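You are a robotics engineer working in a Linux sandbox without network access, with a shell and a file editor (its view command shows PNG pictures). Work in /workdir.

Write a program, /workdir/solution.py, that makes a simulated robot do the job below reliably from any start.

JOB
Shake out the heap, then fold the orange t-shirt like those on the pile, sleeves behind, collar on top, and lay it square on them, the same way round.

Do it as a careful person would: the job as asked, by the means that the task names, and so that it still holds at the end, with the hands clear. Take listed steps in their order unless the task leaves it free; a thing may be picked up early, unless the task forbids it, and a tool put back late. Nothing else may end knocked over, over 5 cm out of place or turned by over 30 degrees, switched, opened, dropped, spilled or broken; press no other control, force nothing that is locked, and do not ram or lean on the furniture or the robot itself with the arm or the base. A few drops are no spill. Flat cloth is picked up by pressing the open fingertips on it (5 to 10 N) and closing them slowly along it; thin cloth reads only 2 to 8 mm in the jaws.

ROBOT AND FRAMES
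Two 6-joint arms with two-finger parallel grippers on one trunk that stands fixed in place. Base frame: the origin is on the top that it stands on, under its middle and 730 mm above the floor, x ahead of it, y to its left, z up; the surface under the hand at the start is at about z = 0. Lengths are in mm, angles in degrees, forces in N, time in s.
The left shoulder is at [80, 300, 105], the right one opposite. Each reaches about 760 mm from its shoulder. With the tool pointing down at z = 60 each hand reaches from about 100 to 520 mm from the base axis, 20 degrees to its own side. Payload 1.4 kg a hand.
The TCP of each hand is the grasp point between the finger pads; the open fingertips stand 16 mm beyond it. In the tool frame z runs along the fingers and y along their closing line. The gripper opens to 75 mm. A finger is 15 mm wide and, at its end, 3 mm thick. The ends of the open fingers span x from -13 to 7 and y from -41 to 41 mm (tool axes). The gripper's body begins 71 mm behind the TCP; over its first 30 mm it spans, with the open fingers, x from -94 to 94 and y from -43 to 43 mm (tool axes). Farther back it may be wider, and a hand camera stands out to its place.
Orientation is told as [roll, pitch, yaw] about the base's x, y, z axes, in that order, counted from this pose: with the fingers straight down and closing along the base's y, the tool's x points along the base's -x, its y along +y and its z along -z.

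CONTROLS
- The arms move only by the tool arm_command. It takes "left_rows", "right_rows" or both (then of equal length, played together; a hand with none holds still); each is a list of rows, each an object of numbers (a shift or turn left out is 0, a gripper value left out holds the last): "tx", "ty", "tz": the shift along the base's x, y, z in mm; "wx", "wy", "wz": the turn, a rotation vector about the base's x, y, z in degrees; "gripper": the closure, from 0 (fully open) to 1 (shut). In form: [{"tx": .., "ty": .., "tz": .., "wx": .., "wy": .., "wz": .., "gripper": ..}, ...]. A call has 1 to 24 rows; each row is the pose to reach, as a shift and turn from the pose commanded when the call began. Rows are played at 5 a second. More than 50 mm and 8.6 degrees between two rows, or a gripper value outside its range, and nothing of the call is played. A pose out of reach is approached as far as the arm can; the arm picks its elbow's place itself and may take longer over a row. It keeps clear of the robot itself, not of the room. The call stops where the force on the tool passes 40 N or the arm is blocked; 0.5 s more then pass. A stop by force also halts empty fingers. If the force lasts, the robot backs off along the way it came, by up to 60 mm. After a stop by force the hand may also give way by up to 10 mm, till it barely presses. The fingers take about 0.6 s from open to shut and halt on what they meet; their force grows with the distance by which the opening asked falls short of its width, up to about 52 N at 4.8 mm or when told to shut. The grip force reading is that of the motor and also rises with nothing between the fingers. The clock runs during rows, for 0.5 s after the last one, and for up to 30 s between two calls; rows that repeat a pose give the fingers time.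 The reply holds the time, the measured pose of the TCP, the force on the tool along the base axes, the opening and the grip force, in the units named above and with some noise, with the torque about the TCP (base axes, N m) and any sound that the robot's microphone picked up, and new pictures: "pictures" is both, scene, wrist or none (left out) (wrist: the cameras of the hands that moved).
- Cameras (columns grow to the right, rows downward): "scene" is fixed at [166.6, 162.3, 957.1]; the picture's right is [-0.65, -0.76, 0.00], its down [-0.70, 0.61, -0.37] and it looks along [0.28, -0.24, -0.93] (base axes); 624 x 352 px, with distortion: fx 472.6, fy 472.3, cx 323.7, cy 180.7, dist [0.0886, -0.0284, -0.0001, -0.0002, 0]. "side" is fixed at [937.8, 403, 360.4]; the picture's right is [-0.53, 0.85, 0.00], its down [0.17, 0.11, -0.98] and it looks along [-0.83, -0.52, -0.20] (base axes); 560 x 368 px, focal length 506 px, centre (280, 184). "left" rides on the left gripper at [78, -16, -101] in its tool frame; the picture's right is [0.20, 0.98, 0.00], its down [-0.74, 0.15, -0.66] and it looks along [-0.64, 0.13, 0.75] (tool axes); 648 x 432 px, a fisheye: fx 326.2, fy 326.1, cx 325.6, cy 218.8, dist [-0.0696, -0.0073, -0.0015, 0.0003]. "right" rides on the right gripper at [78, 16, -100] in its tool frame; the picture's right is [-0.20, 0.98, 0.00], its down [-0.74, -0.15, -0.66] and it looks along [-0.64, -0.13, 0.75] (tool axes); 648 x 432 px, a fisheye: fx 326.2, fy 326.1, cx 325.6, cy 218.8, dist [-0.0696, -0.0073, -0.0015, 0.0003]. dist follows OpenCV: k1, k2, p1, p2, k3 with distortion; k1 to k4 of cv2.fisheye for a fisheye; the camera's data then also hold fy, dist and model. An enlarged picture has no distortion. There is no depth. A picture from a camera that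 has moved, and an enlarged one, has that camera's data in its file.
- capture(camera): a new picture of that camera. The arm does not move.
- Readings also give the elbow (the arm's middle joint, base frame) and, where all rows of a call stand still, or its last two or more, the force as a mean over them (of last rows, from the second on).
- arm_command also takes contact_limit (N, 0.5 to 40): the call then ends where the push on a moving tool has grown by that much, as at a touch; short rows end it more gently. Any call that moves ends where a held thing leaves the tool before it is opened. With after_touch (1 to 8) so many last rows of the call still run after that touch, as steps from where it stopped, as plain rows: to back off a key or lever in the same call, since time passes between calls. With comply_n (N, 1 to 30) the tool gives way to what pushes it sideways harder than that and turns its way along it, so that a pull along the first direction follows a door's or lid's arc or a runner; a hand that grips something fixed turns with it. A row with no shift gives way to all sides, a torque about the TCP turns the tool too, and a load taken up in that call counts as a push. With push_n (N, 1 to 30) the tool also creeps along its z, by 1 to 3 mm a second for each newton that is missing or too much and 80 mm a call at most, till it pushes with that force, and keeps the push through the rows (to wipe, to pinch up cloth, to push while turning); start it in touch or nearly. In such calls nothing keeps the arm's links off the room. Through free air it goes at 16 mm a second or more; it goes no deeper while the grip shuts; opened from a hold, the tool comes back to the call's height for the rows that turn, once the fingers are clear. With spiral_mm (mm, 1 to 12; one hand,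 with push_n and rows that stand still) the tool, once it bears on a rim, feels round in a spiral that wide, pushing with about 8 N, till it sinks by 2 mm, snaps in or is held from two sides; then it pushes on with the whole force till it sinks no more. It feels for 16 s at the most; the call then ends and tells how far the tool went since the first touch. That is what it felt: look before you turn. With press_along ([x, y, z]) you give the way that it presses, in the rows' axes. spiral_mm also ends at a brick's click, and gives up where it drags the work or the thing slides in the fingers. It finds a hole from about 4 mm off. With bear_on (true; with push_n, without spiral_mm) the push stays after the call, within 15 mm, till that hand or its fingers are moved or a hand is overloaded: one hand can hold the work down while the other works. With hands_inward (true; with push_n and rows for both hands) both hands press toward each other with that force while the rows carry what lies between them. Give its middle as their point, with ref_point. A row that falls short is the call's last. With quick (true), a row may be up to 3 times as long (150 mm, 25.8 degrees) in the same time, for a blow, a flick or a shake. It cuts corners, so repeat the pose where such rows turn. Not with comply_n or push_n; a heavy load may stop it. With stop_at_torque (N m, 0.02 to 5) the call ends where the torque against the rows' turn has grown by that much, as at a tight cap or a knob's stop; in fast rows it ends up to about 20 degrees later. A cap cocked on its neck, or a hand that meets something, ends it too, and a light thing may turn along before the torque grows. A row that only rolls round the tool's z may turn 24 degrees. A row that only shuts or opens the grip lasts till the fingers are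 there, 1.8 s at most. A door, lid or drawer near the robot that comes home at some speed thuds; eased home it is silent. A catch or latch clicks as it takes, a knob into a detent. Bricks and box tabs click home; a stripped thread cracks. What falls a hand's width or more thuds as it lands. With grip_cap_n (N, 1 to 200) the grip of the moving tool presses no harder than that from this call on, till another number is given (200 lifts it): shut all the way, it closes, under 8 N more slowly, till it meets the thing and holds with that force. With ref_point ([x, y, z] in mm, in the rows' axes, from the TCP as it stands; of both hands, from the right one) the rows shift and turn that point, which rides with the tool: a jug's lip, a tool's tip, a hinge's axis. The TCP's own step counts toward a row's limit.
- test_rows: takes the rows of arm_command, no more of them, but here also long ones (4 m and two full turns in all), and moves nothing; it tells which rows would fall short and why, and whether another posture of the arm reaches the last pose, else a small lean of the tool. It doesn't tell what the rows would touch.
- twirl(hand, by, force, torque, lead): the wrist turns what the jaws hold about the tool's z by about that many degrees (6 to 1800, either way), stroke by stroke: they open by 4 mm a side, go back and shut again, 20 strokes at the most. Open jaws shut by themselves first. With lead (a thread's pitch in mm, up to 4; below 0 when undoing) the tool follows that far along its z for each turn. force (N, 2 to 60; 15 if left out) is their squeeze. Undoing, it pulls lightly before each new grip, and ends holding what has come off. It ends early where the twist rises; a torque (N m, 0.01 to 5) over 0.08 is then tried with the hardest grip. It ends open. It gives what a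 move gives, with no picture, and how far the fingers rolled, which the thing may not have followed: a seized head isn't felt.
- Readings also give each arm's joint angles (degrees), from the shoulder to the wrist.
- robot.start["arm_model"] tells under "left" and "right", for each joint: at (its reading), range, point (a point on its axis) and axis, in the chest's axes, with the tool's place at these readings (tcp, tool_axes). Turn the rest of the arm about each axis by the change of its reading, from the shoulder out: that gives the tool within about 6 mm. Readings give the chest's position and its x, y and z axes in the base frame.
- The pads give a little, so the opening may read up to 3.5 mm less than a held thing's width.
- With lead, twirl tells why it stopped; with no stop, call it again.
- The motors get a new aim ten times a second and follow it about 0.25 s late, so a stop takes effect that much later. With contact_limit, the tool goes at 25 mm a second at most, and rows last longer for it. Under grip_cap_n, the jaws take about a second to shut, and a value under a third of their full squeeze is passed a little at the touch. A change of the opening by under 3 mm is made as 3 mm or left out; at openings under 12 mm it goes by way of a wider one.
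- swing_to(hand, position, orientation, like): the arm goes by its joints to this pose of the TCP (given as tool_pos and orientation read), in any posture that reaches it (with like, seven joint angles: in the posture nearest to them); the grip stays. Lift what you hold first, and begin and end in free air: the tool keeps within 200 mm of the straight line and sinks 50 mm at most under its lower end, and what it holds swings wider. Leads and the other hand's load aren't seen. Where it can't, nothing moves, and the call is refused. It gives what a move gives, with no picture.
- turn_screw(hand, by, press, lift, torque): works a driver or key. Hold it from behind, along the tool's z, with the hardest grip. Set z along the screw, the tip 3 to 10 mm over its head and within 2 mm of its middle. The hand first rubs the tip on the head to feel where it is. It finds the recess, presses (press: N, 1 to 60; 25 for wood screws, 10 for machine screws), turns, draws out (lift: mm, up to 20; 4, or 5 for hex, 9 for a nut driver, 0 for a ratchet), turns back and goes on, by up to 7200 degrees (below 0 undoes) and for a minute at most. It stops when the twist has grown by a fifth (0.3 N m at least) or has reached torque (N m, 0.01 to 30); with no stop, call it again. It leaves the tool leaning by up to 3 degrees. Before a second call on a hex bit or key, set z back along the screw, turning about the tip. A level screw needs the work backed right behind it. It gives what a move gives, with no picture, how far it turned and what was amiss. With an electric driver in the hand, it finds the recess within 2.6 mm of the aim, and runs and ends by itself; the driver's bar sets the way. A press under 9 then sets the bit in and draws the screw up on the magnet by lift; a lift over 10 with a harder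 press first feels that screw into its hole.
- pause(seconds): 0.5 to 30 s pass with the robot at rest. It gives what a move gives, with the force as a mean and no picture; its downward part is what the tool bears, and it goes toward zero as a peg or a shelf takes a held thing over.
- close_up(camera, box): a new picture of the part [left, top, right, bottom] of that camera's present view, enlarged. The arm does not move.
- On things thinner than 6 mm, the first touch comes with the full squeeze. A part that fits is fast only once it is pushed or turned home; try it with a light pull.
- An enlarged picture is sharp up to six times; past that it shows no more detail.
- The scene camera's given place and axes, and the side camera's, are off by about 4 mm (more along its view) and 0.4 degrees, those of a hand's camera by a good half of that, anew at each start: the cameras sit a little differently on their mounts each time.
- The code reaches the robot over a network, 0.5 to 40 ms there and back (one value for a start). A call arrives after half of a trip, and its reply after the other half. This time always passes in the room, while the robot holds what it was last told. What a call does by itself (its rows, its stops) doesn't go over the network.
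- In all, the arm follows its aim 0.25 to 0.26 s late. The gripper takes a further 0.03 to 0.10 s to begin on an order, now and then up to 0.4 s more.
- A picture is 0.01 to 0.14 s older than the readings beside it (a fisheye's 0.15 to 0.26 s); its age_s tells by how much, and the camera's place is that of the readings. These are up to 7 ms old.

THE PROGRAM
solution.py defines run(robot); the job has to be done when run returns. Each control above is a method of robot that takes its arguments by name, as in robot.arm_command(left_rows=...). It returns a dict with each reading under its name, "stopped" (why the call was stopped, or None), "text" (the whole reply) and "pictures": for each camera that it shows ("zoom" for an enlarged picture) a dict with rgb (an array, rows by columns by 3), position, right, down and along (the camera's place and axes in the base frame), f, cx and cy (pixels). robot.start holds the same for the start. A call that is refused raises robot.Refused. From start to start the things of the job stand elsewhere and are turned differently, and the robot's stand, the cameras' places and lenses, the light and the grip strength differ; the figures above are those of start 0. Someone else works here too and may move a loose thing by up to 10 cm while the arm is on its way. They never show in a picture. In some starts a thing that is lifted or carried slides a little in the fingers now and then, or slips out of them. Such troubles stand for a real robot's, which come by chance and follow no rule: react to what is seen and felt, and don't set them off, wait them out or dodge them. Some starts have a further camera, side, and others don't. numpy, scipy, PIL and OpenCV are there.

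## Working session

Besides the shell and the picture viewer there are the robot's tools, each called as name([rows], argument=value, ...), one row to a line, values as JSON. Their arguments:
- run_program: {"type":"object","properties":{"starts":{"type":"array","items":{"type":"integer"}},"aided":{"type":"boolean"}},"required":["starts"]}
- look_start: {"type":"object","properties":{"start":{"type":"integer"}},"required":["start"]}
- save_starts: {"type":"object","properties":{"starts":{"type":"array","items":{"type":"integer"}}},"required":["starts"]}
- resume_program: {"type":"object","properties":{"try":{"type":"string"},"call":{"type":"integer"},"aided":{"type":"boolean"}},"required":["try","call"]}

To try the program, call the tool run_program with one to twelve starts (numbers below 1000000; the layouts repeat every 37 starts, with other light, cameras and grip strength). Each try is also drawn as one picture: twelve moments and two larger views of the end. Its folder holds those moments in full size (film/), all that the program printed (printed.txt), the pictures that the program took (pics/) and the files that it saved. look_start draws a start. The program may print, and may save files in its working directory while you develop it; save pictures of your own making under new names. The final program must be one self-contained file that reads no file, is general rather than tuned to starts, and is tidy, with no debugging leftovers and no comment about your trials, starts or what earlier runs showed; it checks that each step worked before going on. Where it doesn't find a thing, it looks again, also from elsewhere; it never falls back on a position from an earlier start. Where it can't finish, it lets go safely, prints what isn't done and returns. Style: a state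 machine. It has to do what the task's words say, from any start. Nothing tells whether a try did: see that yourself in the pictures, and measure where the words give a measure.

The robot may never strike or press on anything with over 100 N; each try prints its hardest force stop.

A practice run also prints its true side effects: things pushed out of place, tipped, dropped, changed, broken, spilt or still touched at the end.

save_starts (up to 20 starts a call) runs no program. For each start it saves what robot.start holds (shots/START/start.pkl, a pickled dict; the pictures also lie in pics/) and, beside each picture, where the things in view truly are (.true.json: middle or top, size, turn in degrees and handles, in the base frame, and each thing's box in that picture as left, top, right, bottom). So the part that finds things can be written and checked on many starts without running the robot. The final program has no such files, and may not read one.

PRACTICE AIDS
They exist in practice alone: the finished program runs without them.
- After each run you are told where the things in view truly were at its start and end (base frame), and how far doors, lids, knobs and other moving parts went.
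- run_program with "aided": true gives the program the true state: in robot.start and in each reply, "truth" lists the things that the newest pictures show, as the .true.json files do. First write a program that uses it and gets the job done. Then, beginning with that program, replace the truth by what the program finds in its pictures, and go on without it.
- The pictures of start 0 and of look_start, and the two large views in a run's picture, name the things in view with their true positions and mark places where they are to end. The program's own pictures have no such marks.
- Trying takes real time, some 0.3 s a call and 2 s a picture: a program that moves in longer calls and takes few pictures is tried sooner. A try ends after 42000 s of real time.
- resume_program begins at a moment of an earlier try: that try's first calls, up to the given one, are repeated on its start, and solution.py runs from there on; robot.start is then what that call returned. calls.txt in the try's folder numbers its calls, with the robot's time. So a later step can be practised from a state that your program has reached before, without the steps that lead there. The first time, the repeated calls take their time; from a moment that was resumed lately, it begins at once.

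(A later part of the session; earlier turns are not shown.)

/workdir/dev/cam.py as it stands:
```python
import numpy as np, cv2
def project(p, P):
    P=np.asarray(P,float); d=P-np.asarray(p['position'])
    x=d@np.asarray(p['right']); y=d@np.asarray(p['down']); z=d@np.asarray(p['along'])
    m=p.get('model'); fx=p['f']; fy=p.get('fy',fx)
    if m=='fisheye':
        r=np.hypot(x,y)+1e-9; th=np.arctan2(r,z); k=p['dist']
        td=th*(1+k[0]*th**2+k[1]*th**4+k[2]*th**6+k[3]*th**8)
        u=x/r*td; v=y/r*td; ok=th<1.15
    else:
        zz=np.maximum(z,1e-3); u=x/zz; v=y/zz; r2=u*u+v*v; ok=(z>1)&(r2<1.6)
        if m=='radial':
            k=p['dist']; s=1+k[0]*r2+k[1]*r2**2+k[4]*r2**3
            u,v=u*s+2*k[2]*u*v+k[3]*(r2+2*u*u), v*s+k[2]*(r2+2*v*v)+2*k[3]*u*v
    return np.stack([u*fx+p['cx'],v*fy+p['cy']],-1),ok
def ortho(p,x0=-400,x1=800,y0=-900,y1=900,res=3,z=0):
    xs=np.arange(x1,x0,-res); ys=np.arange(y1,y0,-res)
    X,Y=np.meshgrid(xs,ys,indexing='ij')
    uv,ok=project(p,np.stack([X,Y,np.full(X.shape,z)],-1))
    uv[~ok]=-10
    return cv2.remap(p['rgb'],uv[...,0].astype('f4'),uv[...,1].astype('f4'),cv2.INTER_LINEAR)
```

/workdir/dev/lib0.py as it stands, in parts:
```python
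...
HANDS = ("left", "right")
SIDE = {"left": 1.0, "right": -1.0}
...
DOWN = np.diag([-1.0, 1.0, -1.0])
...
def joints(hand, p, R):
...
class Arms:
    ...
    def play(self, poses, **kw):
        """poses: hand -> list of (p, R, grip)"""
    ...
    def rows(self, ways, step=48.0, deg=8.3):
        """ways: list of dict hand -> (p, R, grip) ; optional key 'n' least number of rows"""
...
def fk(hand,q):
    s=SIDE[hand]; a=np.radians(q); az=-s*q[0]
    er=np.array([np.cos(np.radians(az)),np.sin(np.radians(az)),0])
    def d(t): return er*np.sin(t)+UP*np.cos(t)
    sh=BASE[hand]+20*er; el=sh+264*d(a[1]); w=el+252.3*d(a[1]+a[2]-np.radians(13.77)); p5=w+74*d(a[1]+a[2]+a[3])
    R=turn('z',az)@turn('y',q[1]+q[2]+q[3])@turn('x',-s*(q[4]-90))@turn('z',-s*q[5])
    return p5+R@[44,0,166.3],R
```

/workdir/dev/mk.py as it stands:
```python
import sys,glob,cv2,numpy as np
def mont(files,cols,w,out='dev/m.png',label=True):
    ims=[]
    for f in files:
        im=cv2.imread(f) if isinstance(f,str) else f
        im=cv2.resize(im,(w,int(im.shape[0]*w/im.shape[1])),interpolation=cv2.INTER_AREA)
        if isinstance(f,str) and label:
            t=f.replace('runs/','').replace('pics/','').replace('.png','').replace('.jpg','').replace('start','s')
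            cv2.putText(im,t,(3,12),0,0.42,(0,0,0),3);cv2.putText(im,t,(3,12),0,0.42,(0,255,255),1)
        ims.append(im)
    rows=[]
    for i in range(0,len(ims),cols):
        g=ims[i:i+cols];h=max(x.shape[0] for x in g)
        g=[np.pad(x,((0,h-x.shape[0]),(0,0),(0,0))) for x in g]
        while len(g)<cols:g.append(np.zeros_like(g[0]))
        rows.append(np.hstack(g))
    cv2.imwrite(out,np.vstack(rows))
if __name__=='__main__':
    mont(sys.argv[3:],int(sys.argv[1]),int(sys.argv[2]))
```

View /workdir/dev/m1.png

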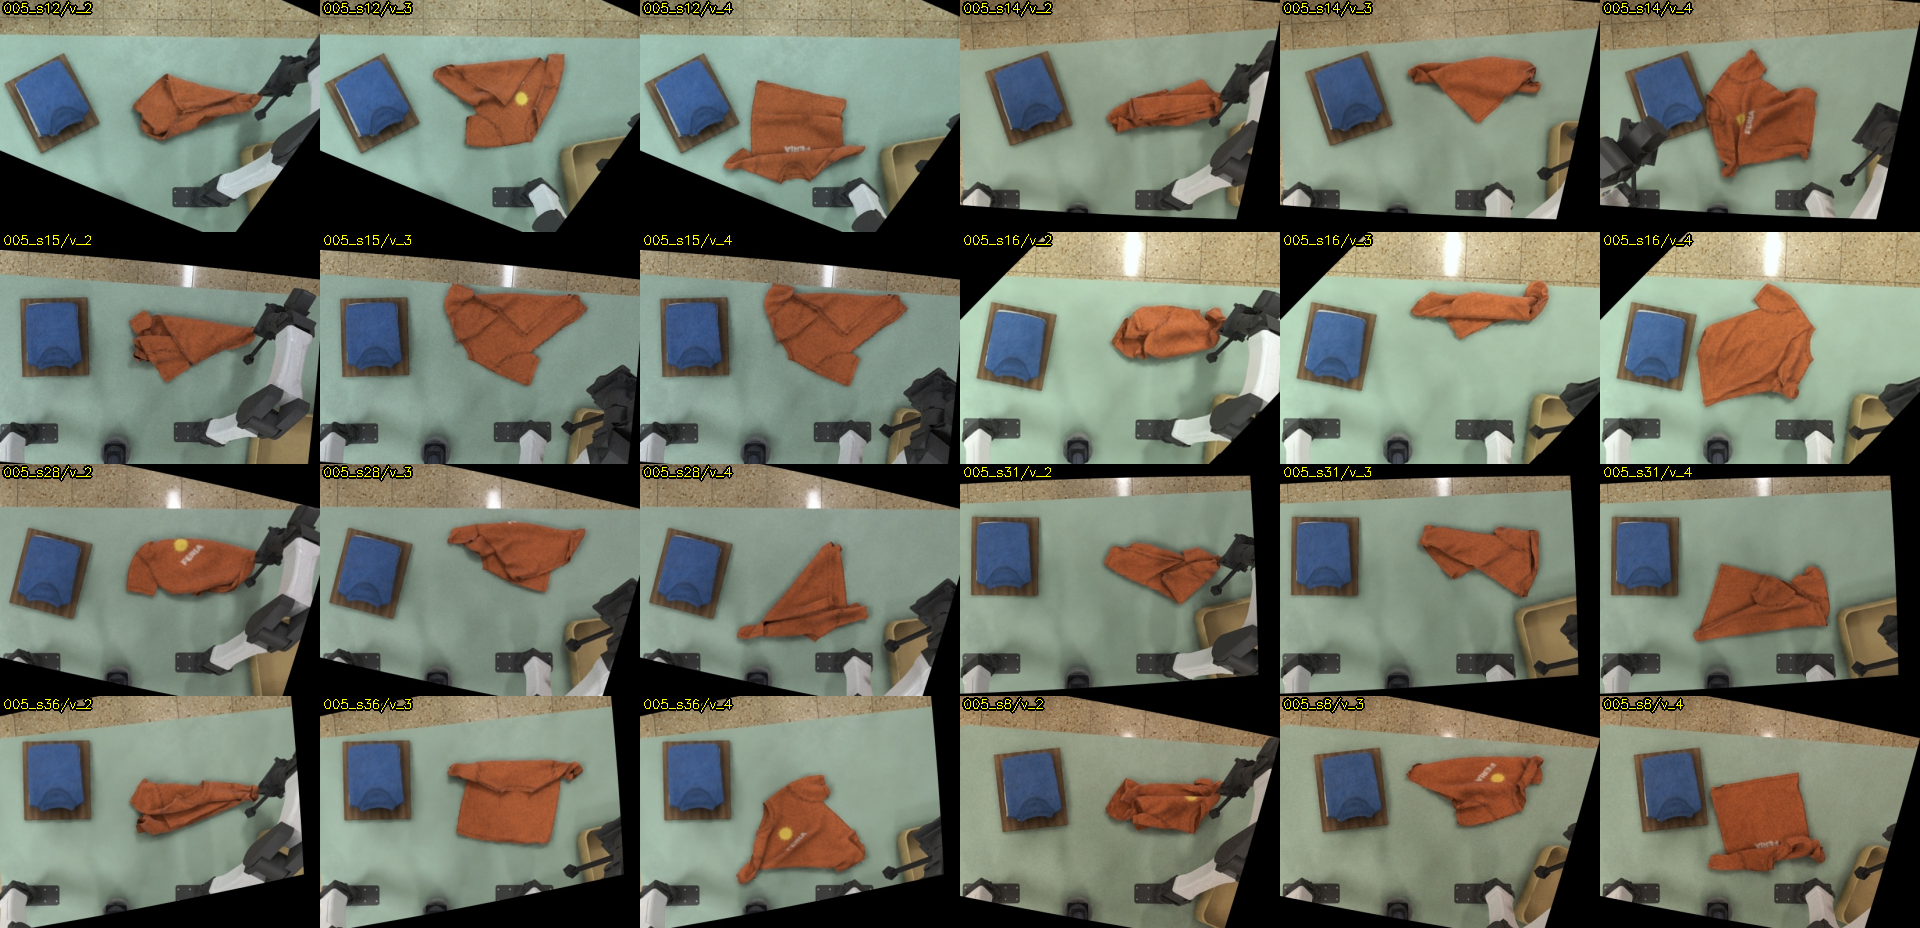

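View /workdir/dev/m.png

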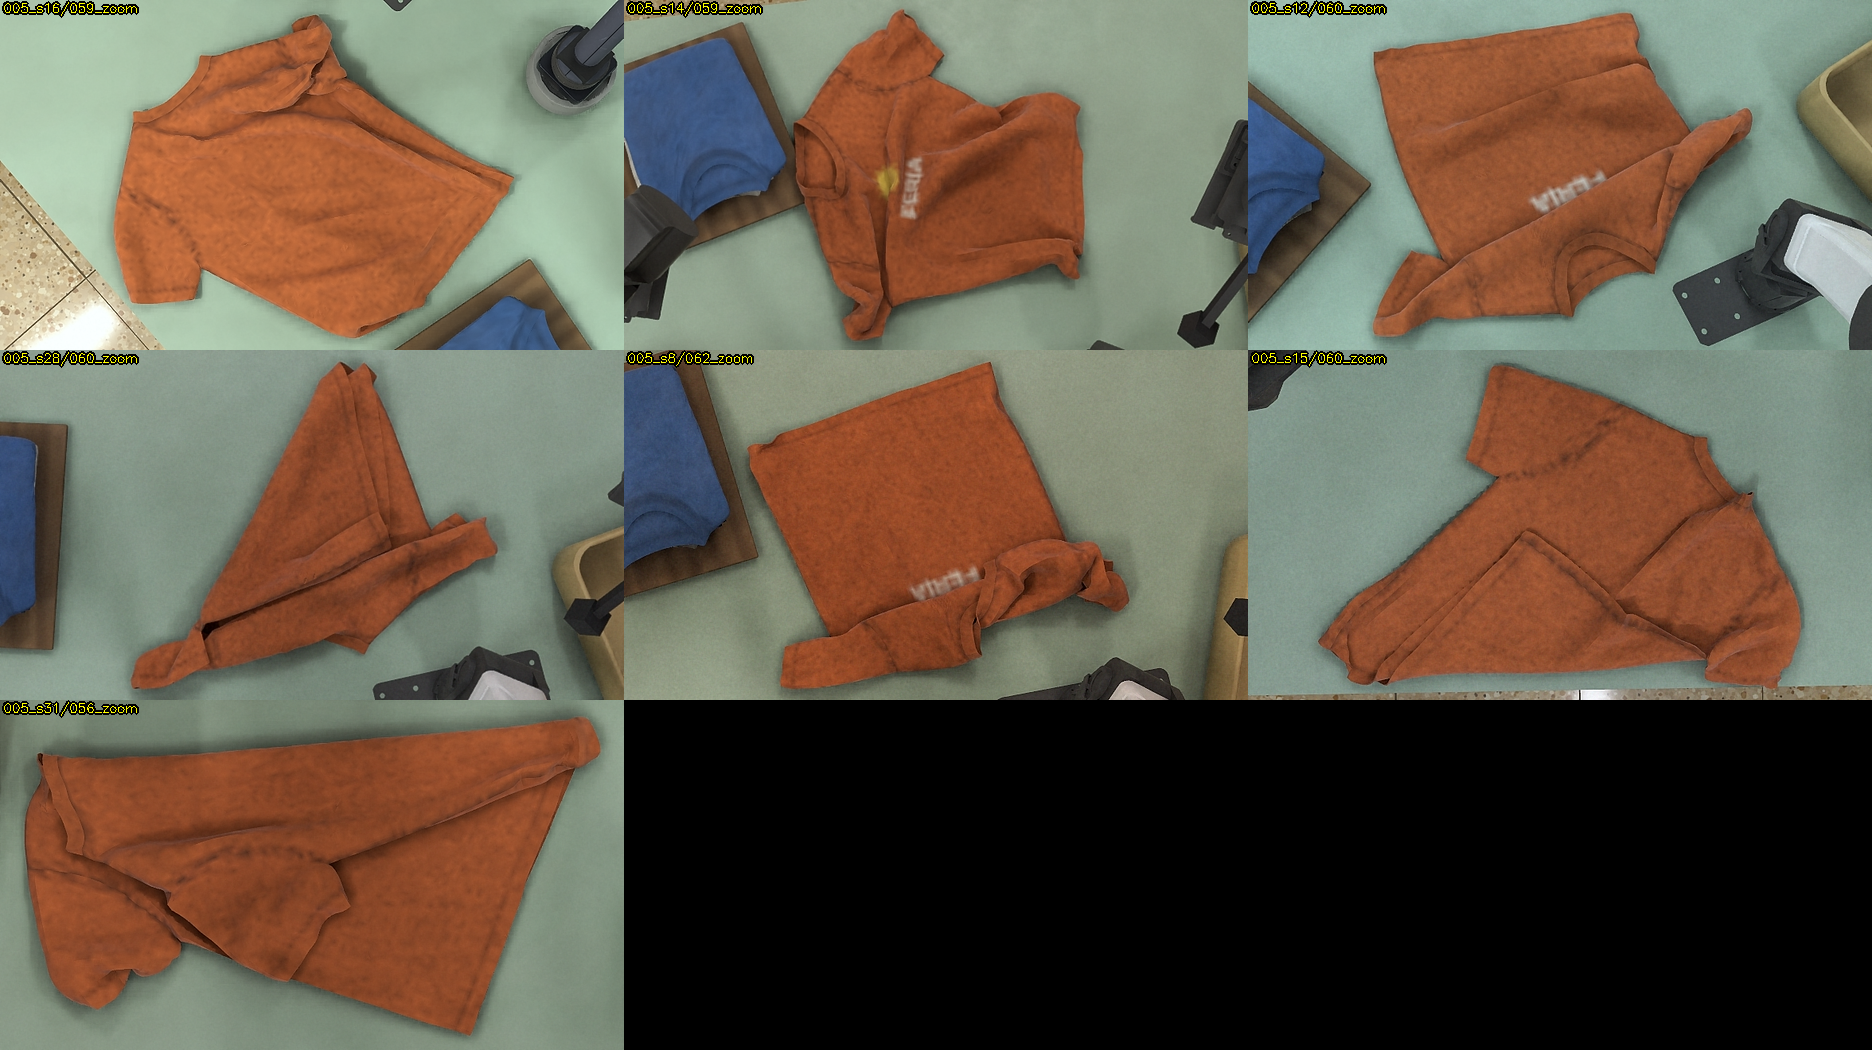

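```bash
cd /workdir
ls runs/005_start8/pics | head -30 | grep png | tr '\n' ' '; cat > dev/hv.py <<'E'
import sys,json,glob; sys.path.insert(0,'dev')
from cam import *; from mk import mont
def load(f):
    p=json.load(open(f[:-4]+'.json'))
    for k in('position','right','down','along'): p[k]=np.array(p[k])
    p['rgb']=cv2.imread(f)[...,::-1].copy(); return p
if __name__=='__main__':
  ims=[]
  for s in (8,31):
    fs=sorted(glob.glob(f'runs/005_start{s}/pics/*_right.png'))[1:3]+sorted(glob.glob(f'runs/005_start{s}/pics/*_left.png'))[1:3]
    sc=load(sorted(glob.glob(f'runs/005_start{s}/pics/*_scene.png'))[5]); o0=ortho(sc,-50,750,-700,500,2.5)
    e=cv2.Canny(cv2.GaussianBlur(o0,(0,0),1.5),30,60)>0
    if s==8: ims+=fs
    for f in fs:
        o=ortho(load(f),-50,750,-700,500,2.5); o[e]=255; ims.append(o[...,::-1])
  mont(ims,4,440)
E
python3 dev/hv.py
```

```text
000_left.png 000_right.png 000_scene.png 000_side.png 002_right.png 002_scene.png 003_right.png 003_scene.png 005_left.png 005_scene.png 006_left.png 006_scene.png 008_scene.png 017_scene.png 024_scene.png 
```

View /workdir/dev/m.png

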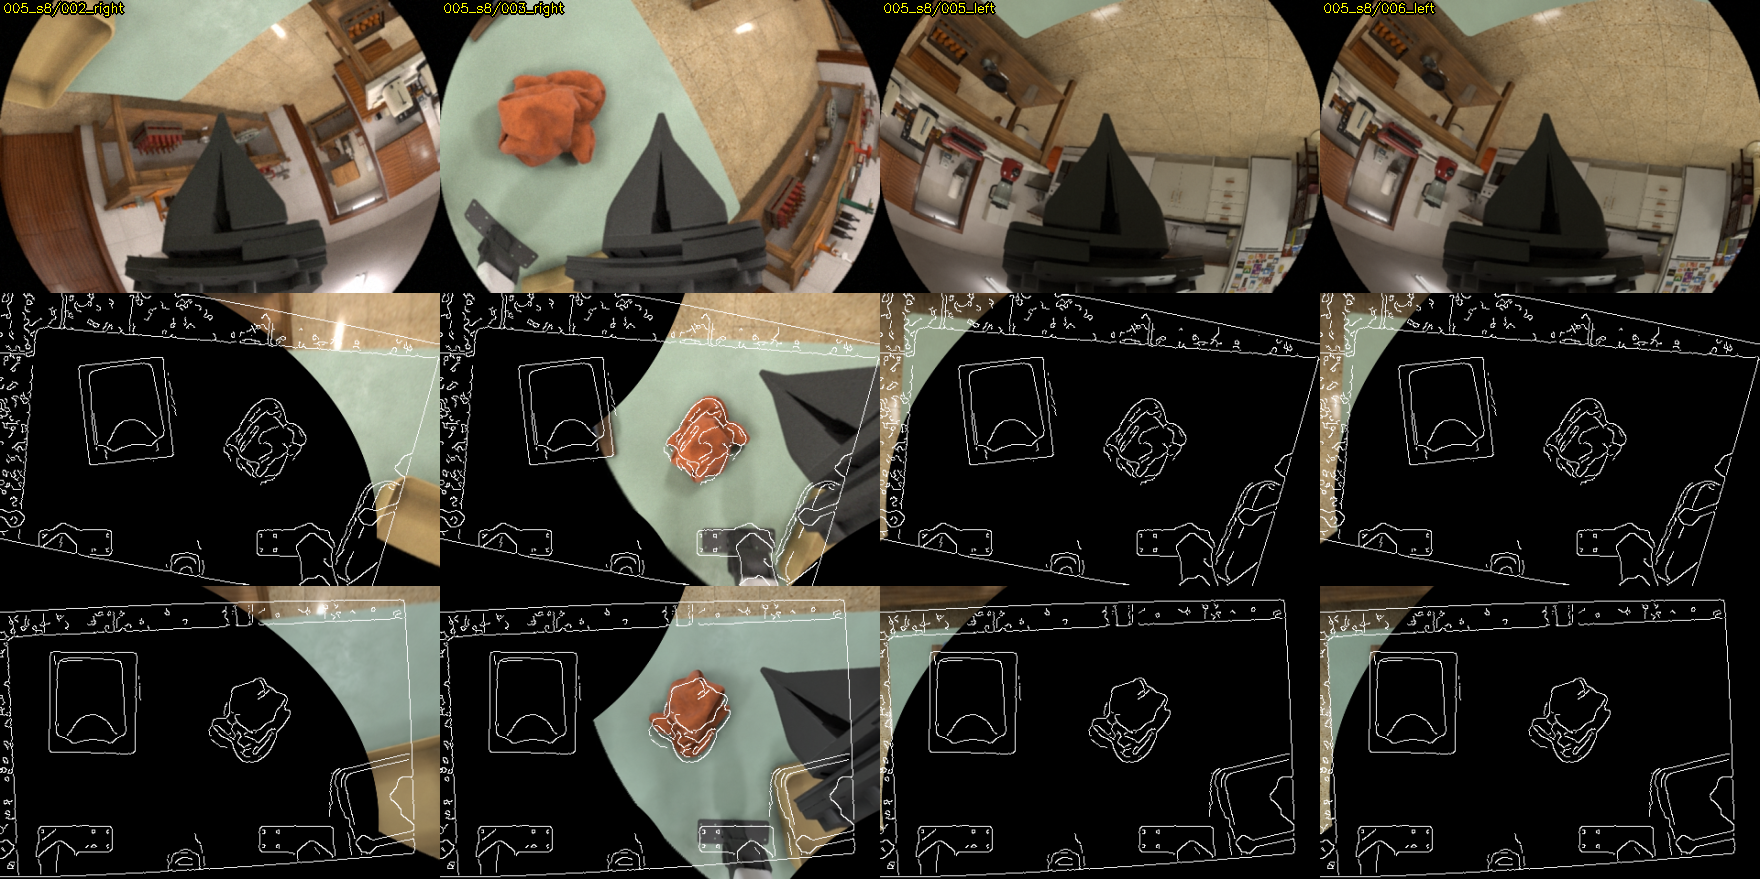

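```bash
cd /workdir; cat > dev/e4.py <<'E'

import builtins, json, pickle
LOG = open('log.txt', 'w')
def print(*a): builtins.print(*a, file=LOG, flush=True)
def margin(uv):
    u,v=uv[...,0],uv[...,1]
    return np.minimum.reduce([v,320-np.hypot(u-325,v-219),(160+1.3*abs(u-325)-v)*0.7,330-v])
def run(robot):
    a = Arms(robot); d = robot.start; P0 = dict(a.cmd)
    def camat(h,p,R):
        p0,R0=P0[h]; c=dict(d['pictures'][h]); M=R@R0.T
        c['position']=p+M@(c['position']-p0)
        for k in('right','down','along'): c[k]=M@c[k]
        return c
    def swing(h, q, **kw):
        q0 = joints(h, *a.cmd[h]); q = np.array(q, float)
        for n in range(1, 60):
            ps = [fk(h, q0 + (q - q0) * i / n) for i in range(n + 1)]
            if all(np.linalg.norm(x[0] - y[0]) < 95 and Rot.from_matrix(x[1] @ y[1].T).magnitude() < 0.3 for x, y in zip(ps, ps[1:])): break
        return a.play({h: [(*x, 1) for x in ps[1:] + ps[-1:] * 2]}, quick=True, **kw)
    PARK = [-60, -20, 75, 80, 90, 0]
    rng = np.random.default_rng(int(d['pictures']['scene']['position'][2] * 10))
    out = []
    for h in HANDS: swing(h, PARK)
    r = robot.capture(camera='scene'); out.append(('scene', r))
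    T = {t['name']: t for t in r['truth']}
    b = T['linen board']
    B = np.array([[b['centre'][0] + i * 130, b['centre'][1] + j * 130, 0] for i in (-1, 0, 1) for j in (-1, 0, 1)])
    for h in HANDS:
        qs = []
        while len(qs) < 14:
            q = rng.uniform([-20, -40, 35, -20, 40, -110], [75, 60, 130, 84, 140, 110])
            p, R = fk(h, q); c = camat(h, p, R)
            if p[2] < 190 or c['position'][2] < 230 or p[0] < 200 or c['position'][0] < 130 or SIDE[h] * p[1] < -100: continue
            if margin(project(c, B)[0]).min() > 0: qs.append(q)
        qs.sort(key=lambda q: q[5])
        for q in qs + [qs[5], qs[2]]:
            out.append((h, swing(h, q, pictures='wrist')))
        swing(h, PARK)
    pickle.dump(out, open('cal.pkl', 'wb'))
E
cat dev/lib0.py dev/cam.py dev/e4.py > solution.py
```

```text
(no output)
```

run_program(starts=[8,31,16,28,14], aided=true)

```text
start 8: the program crashed; ended at 4 s after 3 calls; force stops 0; side effects: none; picture: runs/006_start8/film.png
truly, at the start (base frame, mm): orange t-shirt middle [335.0, -212.0, 32.0], its own corners (two of the hem, then the upper outer ends) [[351.0, -170.0, 2.0], [348.0, -233.0, 1.0], [343.0, -311.0, 1.0], [276.0, -182.0, 1.0]], the middle of its top edge [347.0, -244.0, 51.0], 19% lying open; folded blue t-shirt middle [421.0, 155.0, 39.0], turned 98.0 degrees; folded white t-shirt middle [419.0, 157.0, 18.0], turned 95.0 degrees; linen board middle [422.0, 160.0, 4.0], turned 96.0 degrees
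truly, at the end (base frame, mm): orange t-shirt middle [335.0, -212.0, 32.0], its own corners (two of the hem, then the upper outer ends) [[351.0, -170.0, 2.0], [348.0, -233.0, 1.0], [343.0, -311.0, 1.0], [276.0, -182.0, 1.0]], the middle of its top edge [347.0, -244.0, 51.0], 19% lying open; small wash basket middle [54.0, -571.0, 33.0], turned 67.0 degrees
Traceback (most recent call last):
  File "solution.py", line 161, in run
    b = T['linen board']
        ~^^^^^^^^^^^^^^^
KeyError: 'linen board'

start 31: the program crashed; ended at 4 s after 3 calls; force stops 0; side effects: none; picture: runs/006_start31/film.png
truly, at the start (base frame, mm): orange t-shirt middle [390.0, -182.0, 32.0], its own corners (two of the hem, then the upper outer ends) [[380.0, -226.0, 2.0], [375.0, -163.0, 1.0], [370.0, -85.0, 1.0], [453.0, -205.0, 1.0]], the middle of its top edge [374.0, -152.0, 51.0], 20% lying open; folded blue t-shirt middle [430.0, 248.0, 39.0], turned 91.0 degrees; folded white t-shirt middle [431.0, 258.0, 18.0], turned 88.0 degrees; linen board middle [431.0, 253.0, 4.0], turned 89.0 degrees; small wash basket middle [139.0, -550.0, 33.0], turned 103.0 degrees
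truly, at the end (base frame, mm): orange t-shirt middle [390.0, -182.0, 32.0], its own corners (two of the hem, then the upper outer ends) [[380.0, -226.0, 2.0], [375.0, -163.0, 1.0], [370.0, -85.0, 1.0], [453.0, -205.0, 1.0]], the middle of its top edge [374.0, -152.0, 51.0], 20% lying open; small wash basket middle [139.0, -550.0, 33.0], turned 103.0 degrees
Traceback (most recent call last):
  File "solution.py", line 161, in run
    b = T['linen board']
        ~^^^^^^^^^^^^^^^
KeyError: 'linen board'

start 16: the program crashed; ended at 4 s after 3 calls; force stops 0; side effects: none; picture: runs/006_start16/film.png
truly, at the start (base frame, mm): orange t-shirt middle [306.0, -208.0, 32.0], its own corners (two of the hem, then the upper outer ends) [[320.0, -166.0, 2.0], [320.0, -229.0, 1.0], [318.0, -307.0, 1.0], [245.0, -181.0, 1.0]], the middle of its top edge [319.0, -240.0, 51.0], 19% lying open; folded blue t-shirt middle [345.0, 210.0, 39.0], turned 80.0 degrees; folded white t-shirt middle [348.0, 224.0, 18.0], turned 78.0 degrees; linen board middle [347.0, 214.0, 4.0], turned 79.0 degrees
truly, at the end (base frame, mm): orange t-shirt middle [306.0, -208.0, 32.0], its own corners (two of the hem, then the upper outer ends) [[320.0, -166.0, 2.0], [320.0, -229.0, 1.0], [318.0, -307.0, 1.0], [245.0, -181.0, 1.0]], the middle of its top edge [319.0, -240.0, 51.0], 19% lying open; small wash basket middle [36.0, -578.0, 33.0], turned 83.0 degrees
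Traceback (most recent call last):
  File "solution.py", line 161, in run
    b = T['linen board']
        ~^^^^^^^^^^^^^^^
KeyError: 'linen board'

start 28: the program crashed; ended at 4 s after 3 calls; force stops 0; side effects: none; picture: runs/006_start28/film.png
truly, at the start (base frame, mm): orange t-shirt middle [335.0, -182.0, 31.0], its own corners (two of the hem, then the upper outer ends) [[267.0, -182.0, 2.0], [323.0, -179.0, 2.0], [366.0, -277.0, 1.0], [281.0, -105.0, 1.0]], the middle of its top edge [437.0, -194.0, 2.0], 21% lying open; folded blue t-shirt middle [370.0, 227.0, 39.0], turned 77.0 degrees; folded white t-shirt middle [374.0, 237.0, 18.0], turned 74.0 degrees; linen board middle [373.0, 231.0, 4.0], turned 75.0 degrees; small wash basket middle [77.0, -582.0, 33.0], turned 98.0 degrees
truly, at the end (base frame, mm): orange t-shirt middle [335.0, -182.0, 31.0], its own corners (two of the hem, then the upper outer ends) [[267.0, -182.0, 2.0], [323.0, -179.0, 2.0], [366.0, -277.0, 1.0], [281.0, -105.0, 1.0]], the middle of its top edge [437.0, -194.0, 2.0], 21% lying open; small wash basket middle [77.0, -582.0, 33.0], turned 98.0 degrees; folded blue t-shirt middle [370.0, 227.0, 39.0], turned 77.0 degrees
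Traceback (most recent call last):
  File "solution.py", line 161, in run
    b = T['linen board']
        ~^^^^^^^^^^^^^^^
KeyError: 'linen board'

start 14: the program crashed; ended at 4 s after 3 calls; force stops 0; side effects: none; picture: runs/006_start14/film.png
truly, at the start (base frame, mm): orange t-shirt middle [361.0, -230.0, 31.0], its own corners (two of the hem, then the upper outer ends) [[294.0, -236.0, 2.0], [349.0, -228.0, 2.0], [400.0, -322.0, 1.0], [300.0, -158.0, 1.0]], the middle of its top edge [464.0, -233.0, 2.0], 21% lying open; folded blue t-shirt middle [412.0, 163.0, 39.0], turned 110.0 degrees; folded white t-shirt middle [410.0, 166.0, 18.0], turned 107.0 degrees; linen board middle [412.0, 168.0, 4.0], turned 109.0 degrees; small wash basket middle [176.0, -648.0, 33.0], turned 88.0 degrees
truly, at the end (base frame, mm): orange t-shirt middle [361.0, -230.0, 31.0], its own corners (two of the hem, then the upper outer ends) [[294.0, -236.0, 2.0], [349.0, -228.0, 2.0], [400.0, -322.0, 1.0], [300.0, -158.0, 1.0]], the middle of its top edge [464.0, -233.0, 2.0], 21% lying open; small wash basket middle [176.0, -648.0, 33.0], turned 88.0 degrees
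Traceback (most recent call last):
  File "solution.py", line 161, in run
    b = T['linen board']
        ~^^^^^^^^^^^^^^^
KeyError: 'linen board'
```

```bash
cd /workdir; sed -i "s/for t in r\['truth'\]}/for t in d['truth']}/; s/out = \[\]/out = [('start', d)]/" dev/e4.py; cat dev/lib0.py dev/cam.py dev/e4.py > solution.py; rm -rf runs/006*
```

```text
(no output)
```

run_program(starts=[8,31,16,28], aided=true)

```text
start 8: the program ran to its end; ended at 67 s after 37 calls; force stops 0; side effects: none; picture: runs/007_start8/film.png
truly, at the start (base frame, mm): orange t-shirt middle [335.0, -212.0, 32.0], its own corners (two of the hem, then the upper outer ends) [[351.0, -170.0, 2.0], [348.0, -233.0, 1.0], [343.0, -311.0, 1.0], [276.0, -182.0, 1.0]], the middle of its top edge [347.0, -244.0, 51.0], 19% lying open; folded blue t-shirt middle [421.0, 155.0, 39.0], turned 98.0 degrees; folded white t-shirt middle [419.0, 157.0, 18.0], turned 95.0 degrees; linen board middle [422.0, 160.0, 4.0], turned 96.0 degrees
truly, at the end (base frame, mm): orange t-shirt middle [335.0, -212.0, 32.0], its own corners (two of the hem, then the upper outer ends) [[351.0, -170.0, 2.0], [348.0, -233.0, 1.0], [343.0, -311.0, 1.0], [276.0, -182.0, 1.0]], the middle of its top edge [347.0, -244.0, 51.0], 19% lying open; small wash basket middle [54.0, -571.0, 33.0], turned 67.0 degrees

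start 31: the program ran to its end; ended at 68 s after 37 calls; force stops 0; side effects: none; picture: runs/007_start31/film.png
truly, at the start (base frame, mm): orange t-shirt middle [390.0, -182.0, 32.0], its own corners (two of the hem, then the upper outer ends) [[380.0, -226.0, 2.0], [375.0, -163.0, 1.0], [370.0, -85.0, 1.0], [453.0, -205.0, 1.0]], the middle of its top edge [374.0, -152.0, 51.0], 20% lying open; folded blue t-shirt middle [430.0, 248.0, 39.0], turned 91.0 degrees; folded white t-shirt middle [431.0, 258.0, 18.0], turned 88.0 degrees; linen board middle [431.0, 253.0, 4.0], turned 89.0 degrees; small wash basket middle [139.0, -550.0, 33.0], turned 103.0 degrees
truly, at the end (base frame, mm): orange t-shirt middle [390.0, -182.0, 32.0], its own corners (two of the hem, then the upper outer ends) [[380.0, -226.0, 2.0], [375.0, -163.0, 1.0], [370.0, -85.0, 1.0], [453.0, -205.0, 1.0]], the middle of its top edge [374.0, -152.0, 51.0], 20% lying open; small wash basket middle [139.0, -550.0, 33.0], turned 103.0 degrees

start 16: the program ran to its end; ended at 68 s after 37 calls; force stops 0; side effects: none; picture: runs/007_start16/film.png
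truly, at the start (base frame, mm): orange t-shirt middle [306.0, -208.0, 32.0], its own corners (two of the hem, then the upper outer ends) [[320.0, -166.0, 2.0], [320.0, -229.0, 1.0], [318.0, -307.0, 1.0], [245.0, -181.0, 1.0]], the middle of its top edge [319.0, -240.0, 51.0], 19% lying open; folded blue t-shirt middle [345.0, 210.0, 39.0], turned 80.0 degrees; folded white t-shirt middle [348.0, 224.0, 18.0], turned 78.0 degrees; linen board middle [347.0, 214.0, 4.0], turned 79.0 degrees
truly, at the end (base frame, mm): orange t-shirt middle [306.0, -208.0, 32.0], its own corners (two of the hem, then the upper outer ends) [[320.0, -166.0, 2.0], [320.0, -229.0, 1.0], [318.0, -307.0, 1.0], [245.0, -181.0, 1.0]], the middle of its top edge [319.0, -240.0, 51.0], 19% lying open; small wash basket middle [36.0, -578.0, 33.0], turned 83.0 degrees; folded blue t-shirt middle [345.0, 210.0, 39.0], turned 80.0 degrees

start 28: the program ran to its end; ended at 67 s after 37 calls; force stops 0; side effects: none; picture: runs/007_start28/film.png
truly, at the start (base frame, mm): orange t-shirt middle [335.0, -182.0, 31.0], its own corners (two of the hem, then the upper outer ends) [[267.0, -182.0, 2.0], [323.0, -179.0, 2.0], [366.0, -277.0, 1.0], [281.0, -105.0, 1.0]], the middle of its top edge [437.0, -194.0, 2.0], 21% lying open; folded blue t-shirt middle [370.0, 227.0, 39.0], turned 77.0 degrees; folded white t-shirt middle [374.0, 237.0, 18.0], turned 74.0 degrees; linen board middle [373.0, 231.0, 4.0], turned 75.0 degrees; small wash basket middle [77.0, -582.0, 33.0], turned 98.0 degrees
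truly, at the end (base frame, mm): orange t-shirt middle [335.0, -182.0, 31.0], its own corners (two of the hem, then the upper outer ends) [[267.0, -182.0, 2.0], [323.0, -179.0, 2.0], [366.0, -277.0, 1.0], [281.0, -105.0, 1.0]], the middle of its top edge [437.0, -194.0, 2.0], 21% lying open; small wash basket middle [77.0, -582.0, 33.0], turned 98.0 degrees; folded blue t-shirt middle [370.0, 227.0, 39.0], turned 77.0 degrees
```

```bash
cd /workdir; grep -c "!!\|reach" runs/007*/log.txt; grep -h "reach" runs/007*/log.txt | cut -c1-300 | head -5; python3 dev/mk.py 6 300 $(ls runs/007_start31/pics/*.png | tail -32 | awk 'NR%3!=0' | head -18)
```

```text
runs/007_start16/log.txt:0
runs/007_start28/log.txt:0
runs/007_start31/log.txt:0
runs/007_start8/log.txt:0
```

View /workdir/dev/m.png

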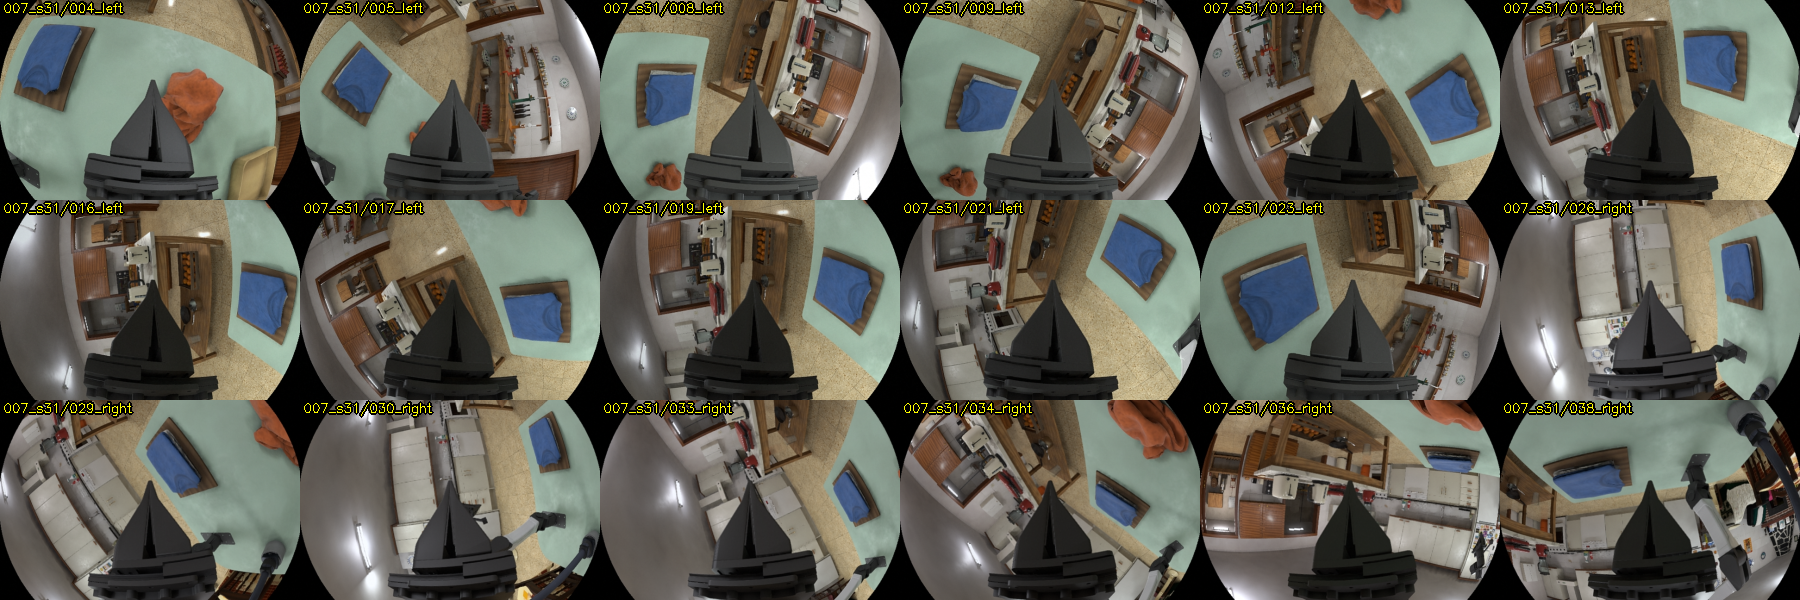

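```bash
cd /workdir; cat >> dev/cam.py <<'E'
def rays(p, uv):
    """unit rays in camera axes"""
    uv=np.asarray(uv,float); x=(uv[...,0]-p['cx'])/p['f']; y=(uv[...,1]-p['cy'])/p.get('fy',p['f'])
    rd=np.hypot(x,y)+1e-9; m=p.get('model'); t=rd.copy()
    if m:
        k=p['dist']; k=k if m=='fisheye' else [k[0],k[1],k[4],0]
        for i in range(8): t=rd/(1+k[0]*t**2+k[1]*t**4+k[2]*t**6+k[3]*t**8)
    th=t if m=='fisheye' else np.arctan(t)
    return np.stack([x/rd*np.sin(th),y/rd*np.sin(th),np.cos(th)],-1)
E
cat > dev/ba.py <<'E'
import sys,pickle; sys.path.insert(0,'dev')
from lib0 import *; from cam import *
from scipy.optimize import least_squares
import scipy.sparse as sp
np.set_printoptions(precision=1,suppress=True,linewidth=200)
s=sys.argv[1]; out=pickle.load(open(f'runs/007_start{s}/cal.pkl','rb')); d=out[0][1]
b=[t for t in d['truth'] if t['name']=='linen board'][0]
V=[(h,d) for h in HANDS]+out[1:]
sift=cv2.SIFT_create(2500,contrastThreshold=0.02); F=[]
vv,uu=np.mgrid[:432,:648]; M=((np.hypot(uu-325,vv-219)<315)&(vv<155+1.1*abs(uu-325))&~((vv>315)&(abs(uu-325)<175))).astype('u1')
C=[];A=[];E=[]
ca,sa=np.cos(np.radians(b['yaw'])),np.sin(np.radians(b['yaw'])); BR=np.array([[ca,-sa],[sa,ca]])
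for h,r in V:
    p=r['pictures'][h]; g=cv2.cvtColor(p['rgb'],cv2.COLOR_RGB2GRAY)
    k,de=sift.detectAndCompute(g,M if h!='scene' else None); F.append((rays(p,np.array([x.pt for x in k])+0.25),de))
    C.append(p['position']);A.append(np.stack([p['right'],p['down'],p['along']],1))
    f=cv2.GaussianBlur(p['rgb'],(0,0),0.7).astype(float)+4; a=np.log(f[...,0]/f[...,1]);bb=np.log(f[...,2]/f[...,1])
    gm=(a<-0.05)&(bb<0.05)&(f[...,1]>80)&(a+bb<-0.2); a-=np.median(a[gm]);bb-=np.median(bb[gm])
    green=(a<0.13)&(abs(bb)<0.15)&(f[...,1]>0.5*np.median(f[...,1][gm]))
    n,l=cv2.connectedComponents(cv2.morphologyEx((~green).astype('u1'),cv2.MORPH_OPEN,np.ones((5,5))))
    u=project(p,np.array(b['centre'])+[0,0,30])[0].round().astype(int); m=(l==l[u[1],u[0]]).astype('u1')
    c=max(cv2.findContours(m,0,1)[0],key=len)[:,0]
    c=c[(cv2.dilate((bb>0.25).astype('u1'),np.ones((7,7)))[c[:,1],c[:,0]]==0)]
    E.append(rays(p,c[::6]+0.5) if m.sum()<32000 and l[u[1],u[0]] else np.zeros((0,3)))
C=np.array(C);A=np.array(A);N=len(V)
I=[];J=[];RI=[];RJ=[]; bf=cv2.BFMatcher()
for i in range(N):
  for j in range(i):
    m=[x for x,y in bf.knnMatch(F[i][1],F[j][1],k=2) if x.distance<0.72*y.distance]
    if len(m)<25: continue
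    ri=F[i][0][[x.queryIdx for x in m]];rj=F[j][0][[x.trainIdx for x in m]]
    _,inl=cv2.findEssentialMat(ri[:,:2]/ri[:,2:],rj[:,:2]/rj[:,2:],np.eye(3),cv2.RANSAC,0.999,0.005)
    k=np.nonzero(inl[:,0])[0]
    if len(k)<22: continue
    k=np.random.permutation(k)[:70]; I+=[i]*len(k);J+=[j]*len(k);RI.append(ri[k]);RJ.append(rj[k])
I=np.array(I);J=np.array(J);RI=np.vstack(RI);RJ=np.vstack(RJ); K=np.concatenate([[i]*len(e) for i,e in enumerate(E)]).astype(int);RE=np.vstack(E)
sig=np.array([[15,15,15,5,5,5] if h!='scene' else [4,4,4,.3,.3,.3] for h,_ in V])
def res(x):
    x=x.reshape(N,6); c=C+x[:,:3]; a=Rot.from_rotvec(x[:,3:],degrees=True).as_matrix()@A
    ri=np.einsum('nij,nj->ni',a[I],RI);rj=np.einsum('nij,nj->ni',a[J],RJ); t=c[I]-c[J]
    ni=np.cross(t,ri);nj=np.cross(t,rj); e=(ni*rj).sum(1)/np.sqrt((ni**2).sum(1)+(nj**2).sum(1)+25)*326/0.4
    r=np.einsum('nij,nj->ni',a[K],RE); ds=[]
    for z in (0,8):
        l=(z-c[K,2])/r[:,2]; q=np.abs(((c[K]+r*l[:,None])[:,:2]-b['centre'][:2])@BR)-[115,135]; ds.append(q.max(1))
    return np.r_[e,np.minimum(*ds)/(l/326/abs(r[:,2]))/1.0,(x/sig).ravel()]
S=sp.vstack([sp.kron(sp.csr_matrix((np.ones(2*len(I)),(np.r_[:len(I),:len(I)],np.r_[I,J])),(len(I),N)),np.ones((1,6))),sp.kron(sp.csr_matrix((np.ones(len(K)),(np.r_[:len(K)],K)),(len(K),N)),np.ones((1,6))),sp.eye(6*N)]).tocsr()
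from scipy.optimize._numdiff import approx_derivative, group_columns
G=group_columns(S); x=np.zeros(6*N)
for fs in (50,30,20,10,10,5,5,3,3,2,2,2,2,2,2):
    r=res(x); Jm=approx_derivative(res,x,method='2-point',abs_step=1e-4,sparsity=(S,G)); w=1/(1+(r/fs)**2); w[-6*N:]=1
    H=(Jm.T@sp.diags(w)@Jm).toarray(); x-=np.linalg.solve(H,Jm.T@(w*r))
print('med',np.median(abs(r[:len(I)])),np.median(abs(r[len(I):-6*N])))
x=x.reshape(N,6); sd=np.sqrt(np.diag(np.linalg.inv(H))).reshape(N,6); rows=[]
for i,(h,r) in enumerate(V):
    if h=='scene': print('scene',x[i],sd[i]); continue
    p=np.array(r[h+'_tool_pos']);R=Rot.from_euler('xyz',r[h+'_orientation'],degrees=True).as_matrix()@DOWN
    D=Rot.from_rotvec(x[i,3:],degrees=True).as_matrix(); pt=C[i]+x[i,:3]+D@(p-C[i]); q=joints(h,p,R); qt=joints(h,pt,D@R)
    rows.append((h,q,p,R,pt,D@R,sd[i],C[i],x[i]))
    if len(sys.argv)>2: print(h[0],q.round(),'dtcp',pt-p,'rot(tool)',R.T@x[i,3:],'dq',None if qt is None else qt-q,'sd %.1f'%sd[i,:3].max())
pickle.dump(rows,open(f'dev/ba{s}.pkl','wb'))
E
(python3 dev/ba.py 8; python3 dev/ba.py 16) & python3 dev/ba.py 31 v; python3 dev/ba.py 28; wait
```

```text
Traceback (most recent call last):
  File "/workdir/dev/ba.py", line 21, in <module>
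    u=project(p,np.array(b['centre'])+[0,0,30])[0].round().astype(int); m=(l==l[u[1],u[0]]).astype('u1')
                                                                              ~^^^^^^^^^^^
IndexError: index 671 is out of bounds for axis 1 with size 648
Traceback (most recent call last):
  File "/workdir/dev/ba.py", line 21, in <module>
    u=project(p,np.array(b['centre'])+[0,0,30])[0].round().astype(int); m=(l==l[u[1],u[0]]).astype('u1')
                                                                              ~^^^^^^^^^^^
IndexError: index 683 is out of bounds for axis 1 with size 648
Traceback (most recent call last):
  File "/workdir/dev/ba.py", line 21, in <module>
    u=project(p,np.array(b['centre'])+[0,0,30])[0].round().astype(int); m=(l==l[u[1],u[0]]).astype('u1')
                                                                              ~^^^^^^^^^^^
IndexError: index 681 is out of bounds for axis 1 with size 648
Traceback (most recent call last):
  File "/workdir/dev/ba.py", line 21, in <module>
    u=project(p,np.array(b['centre'])+[0,0,30])[0].round().astype(int); m=(l==l[u[1],u[0]]).astype('u1')
                                                                              ~^^^^^^^^^^^
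IndexError: index 679 is out of bounds for axis 1 with size 648
```

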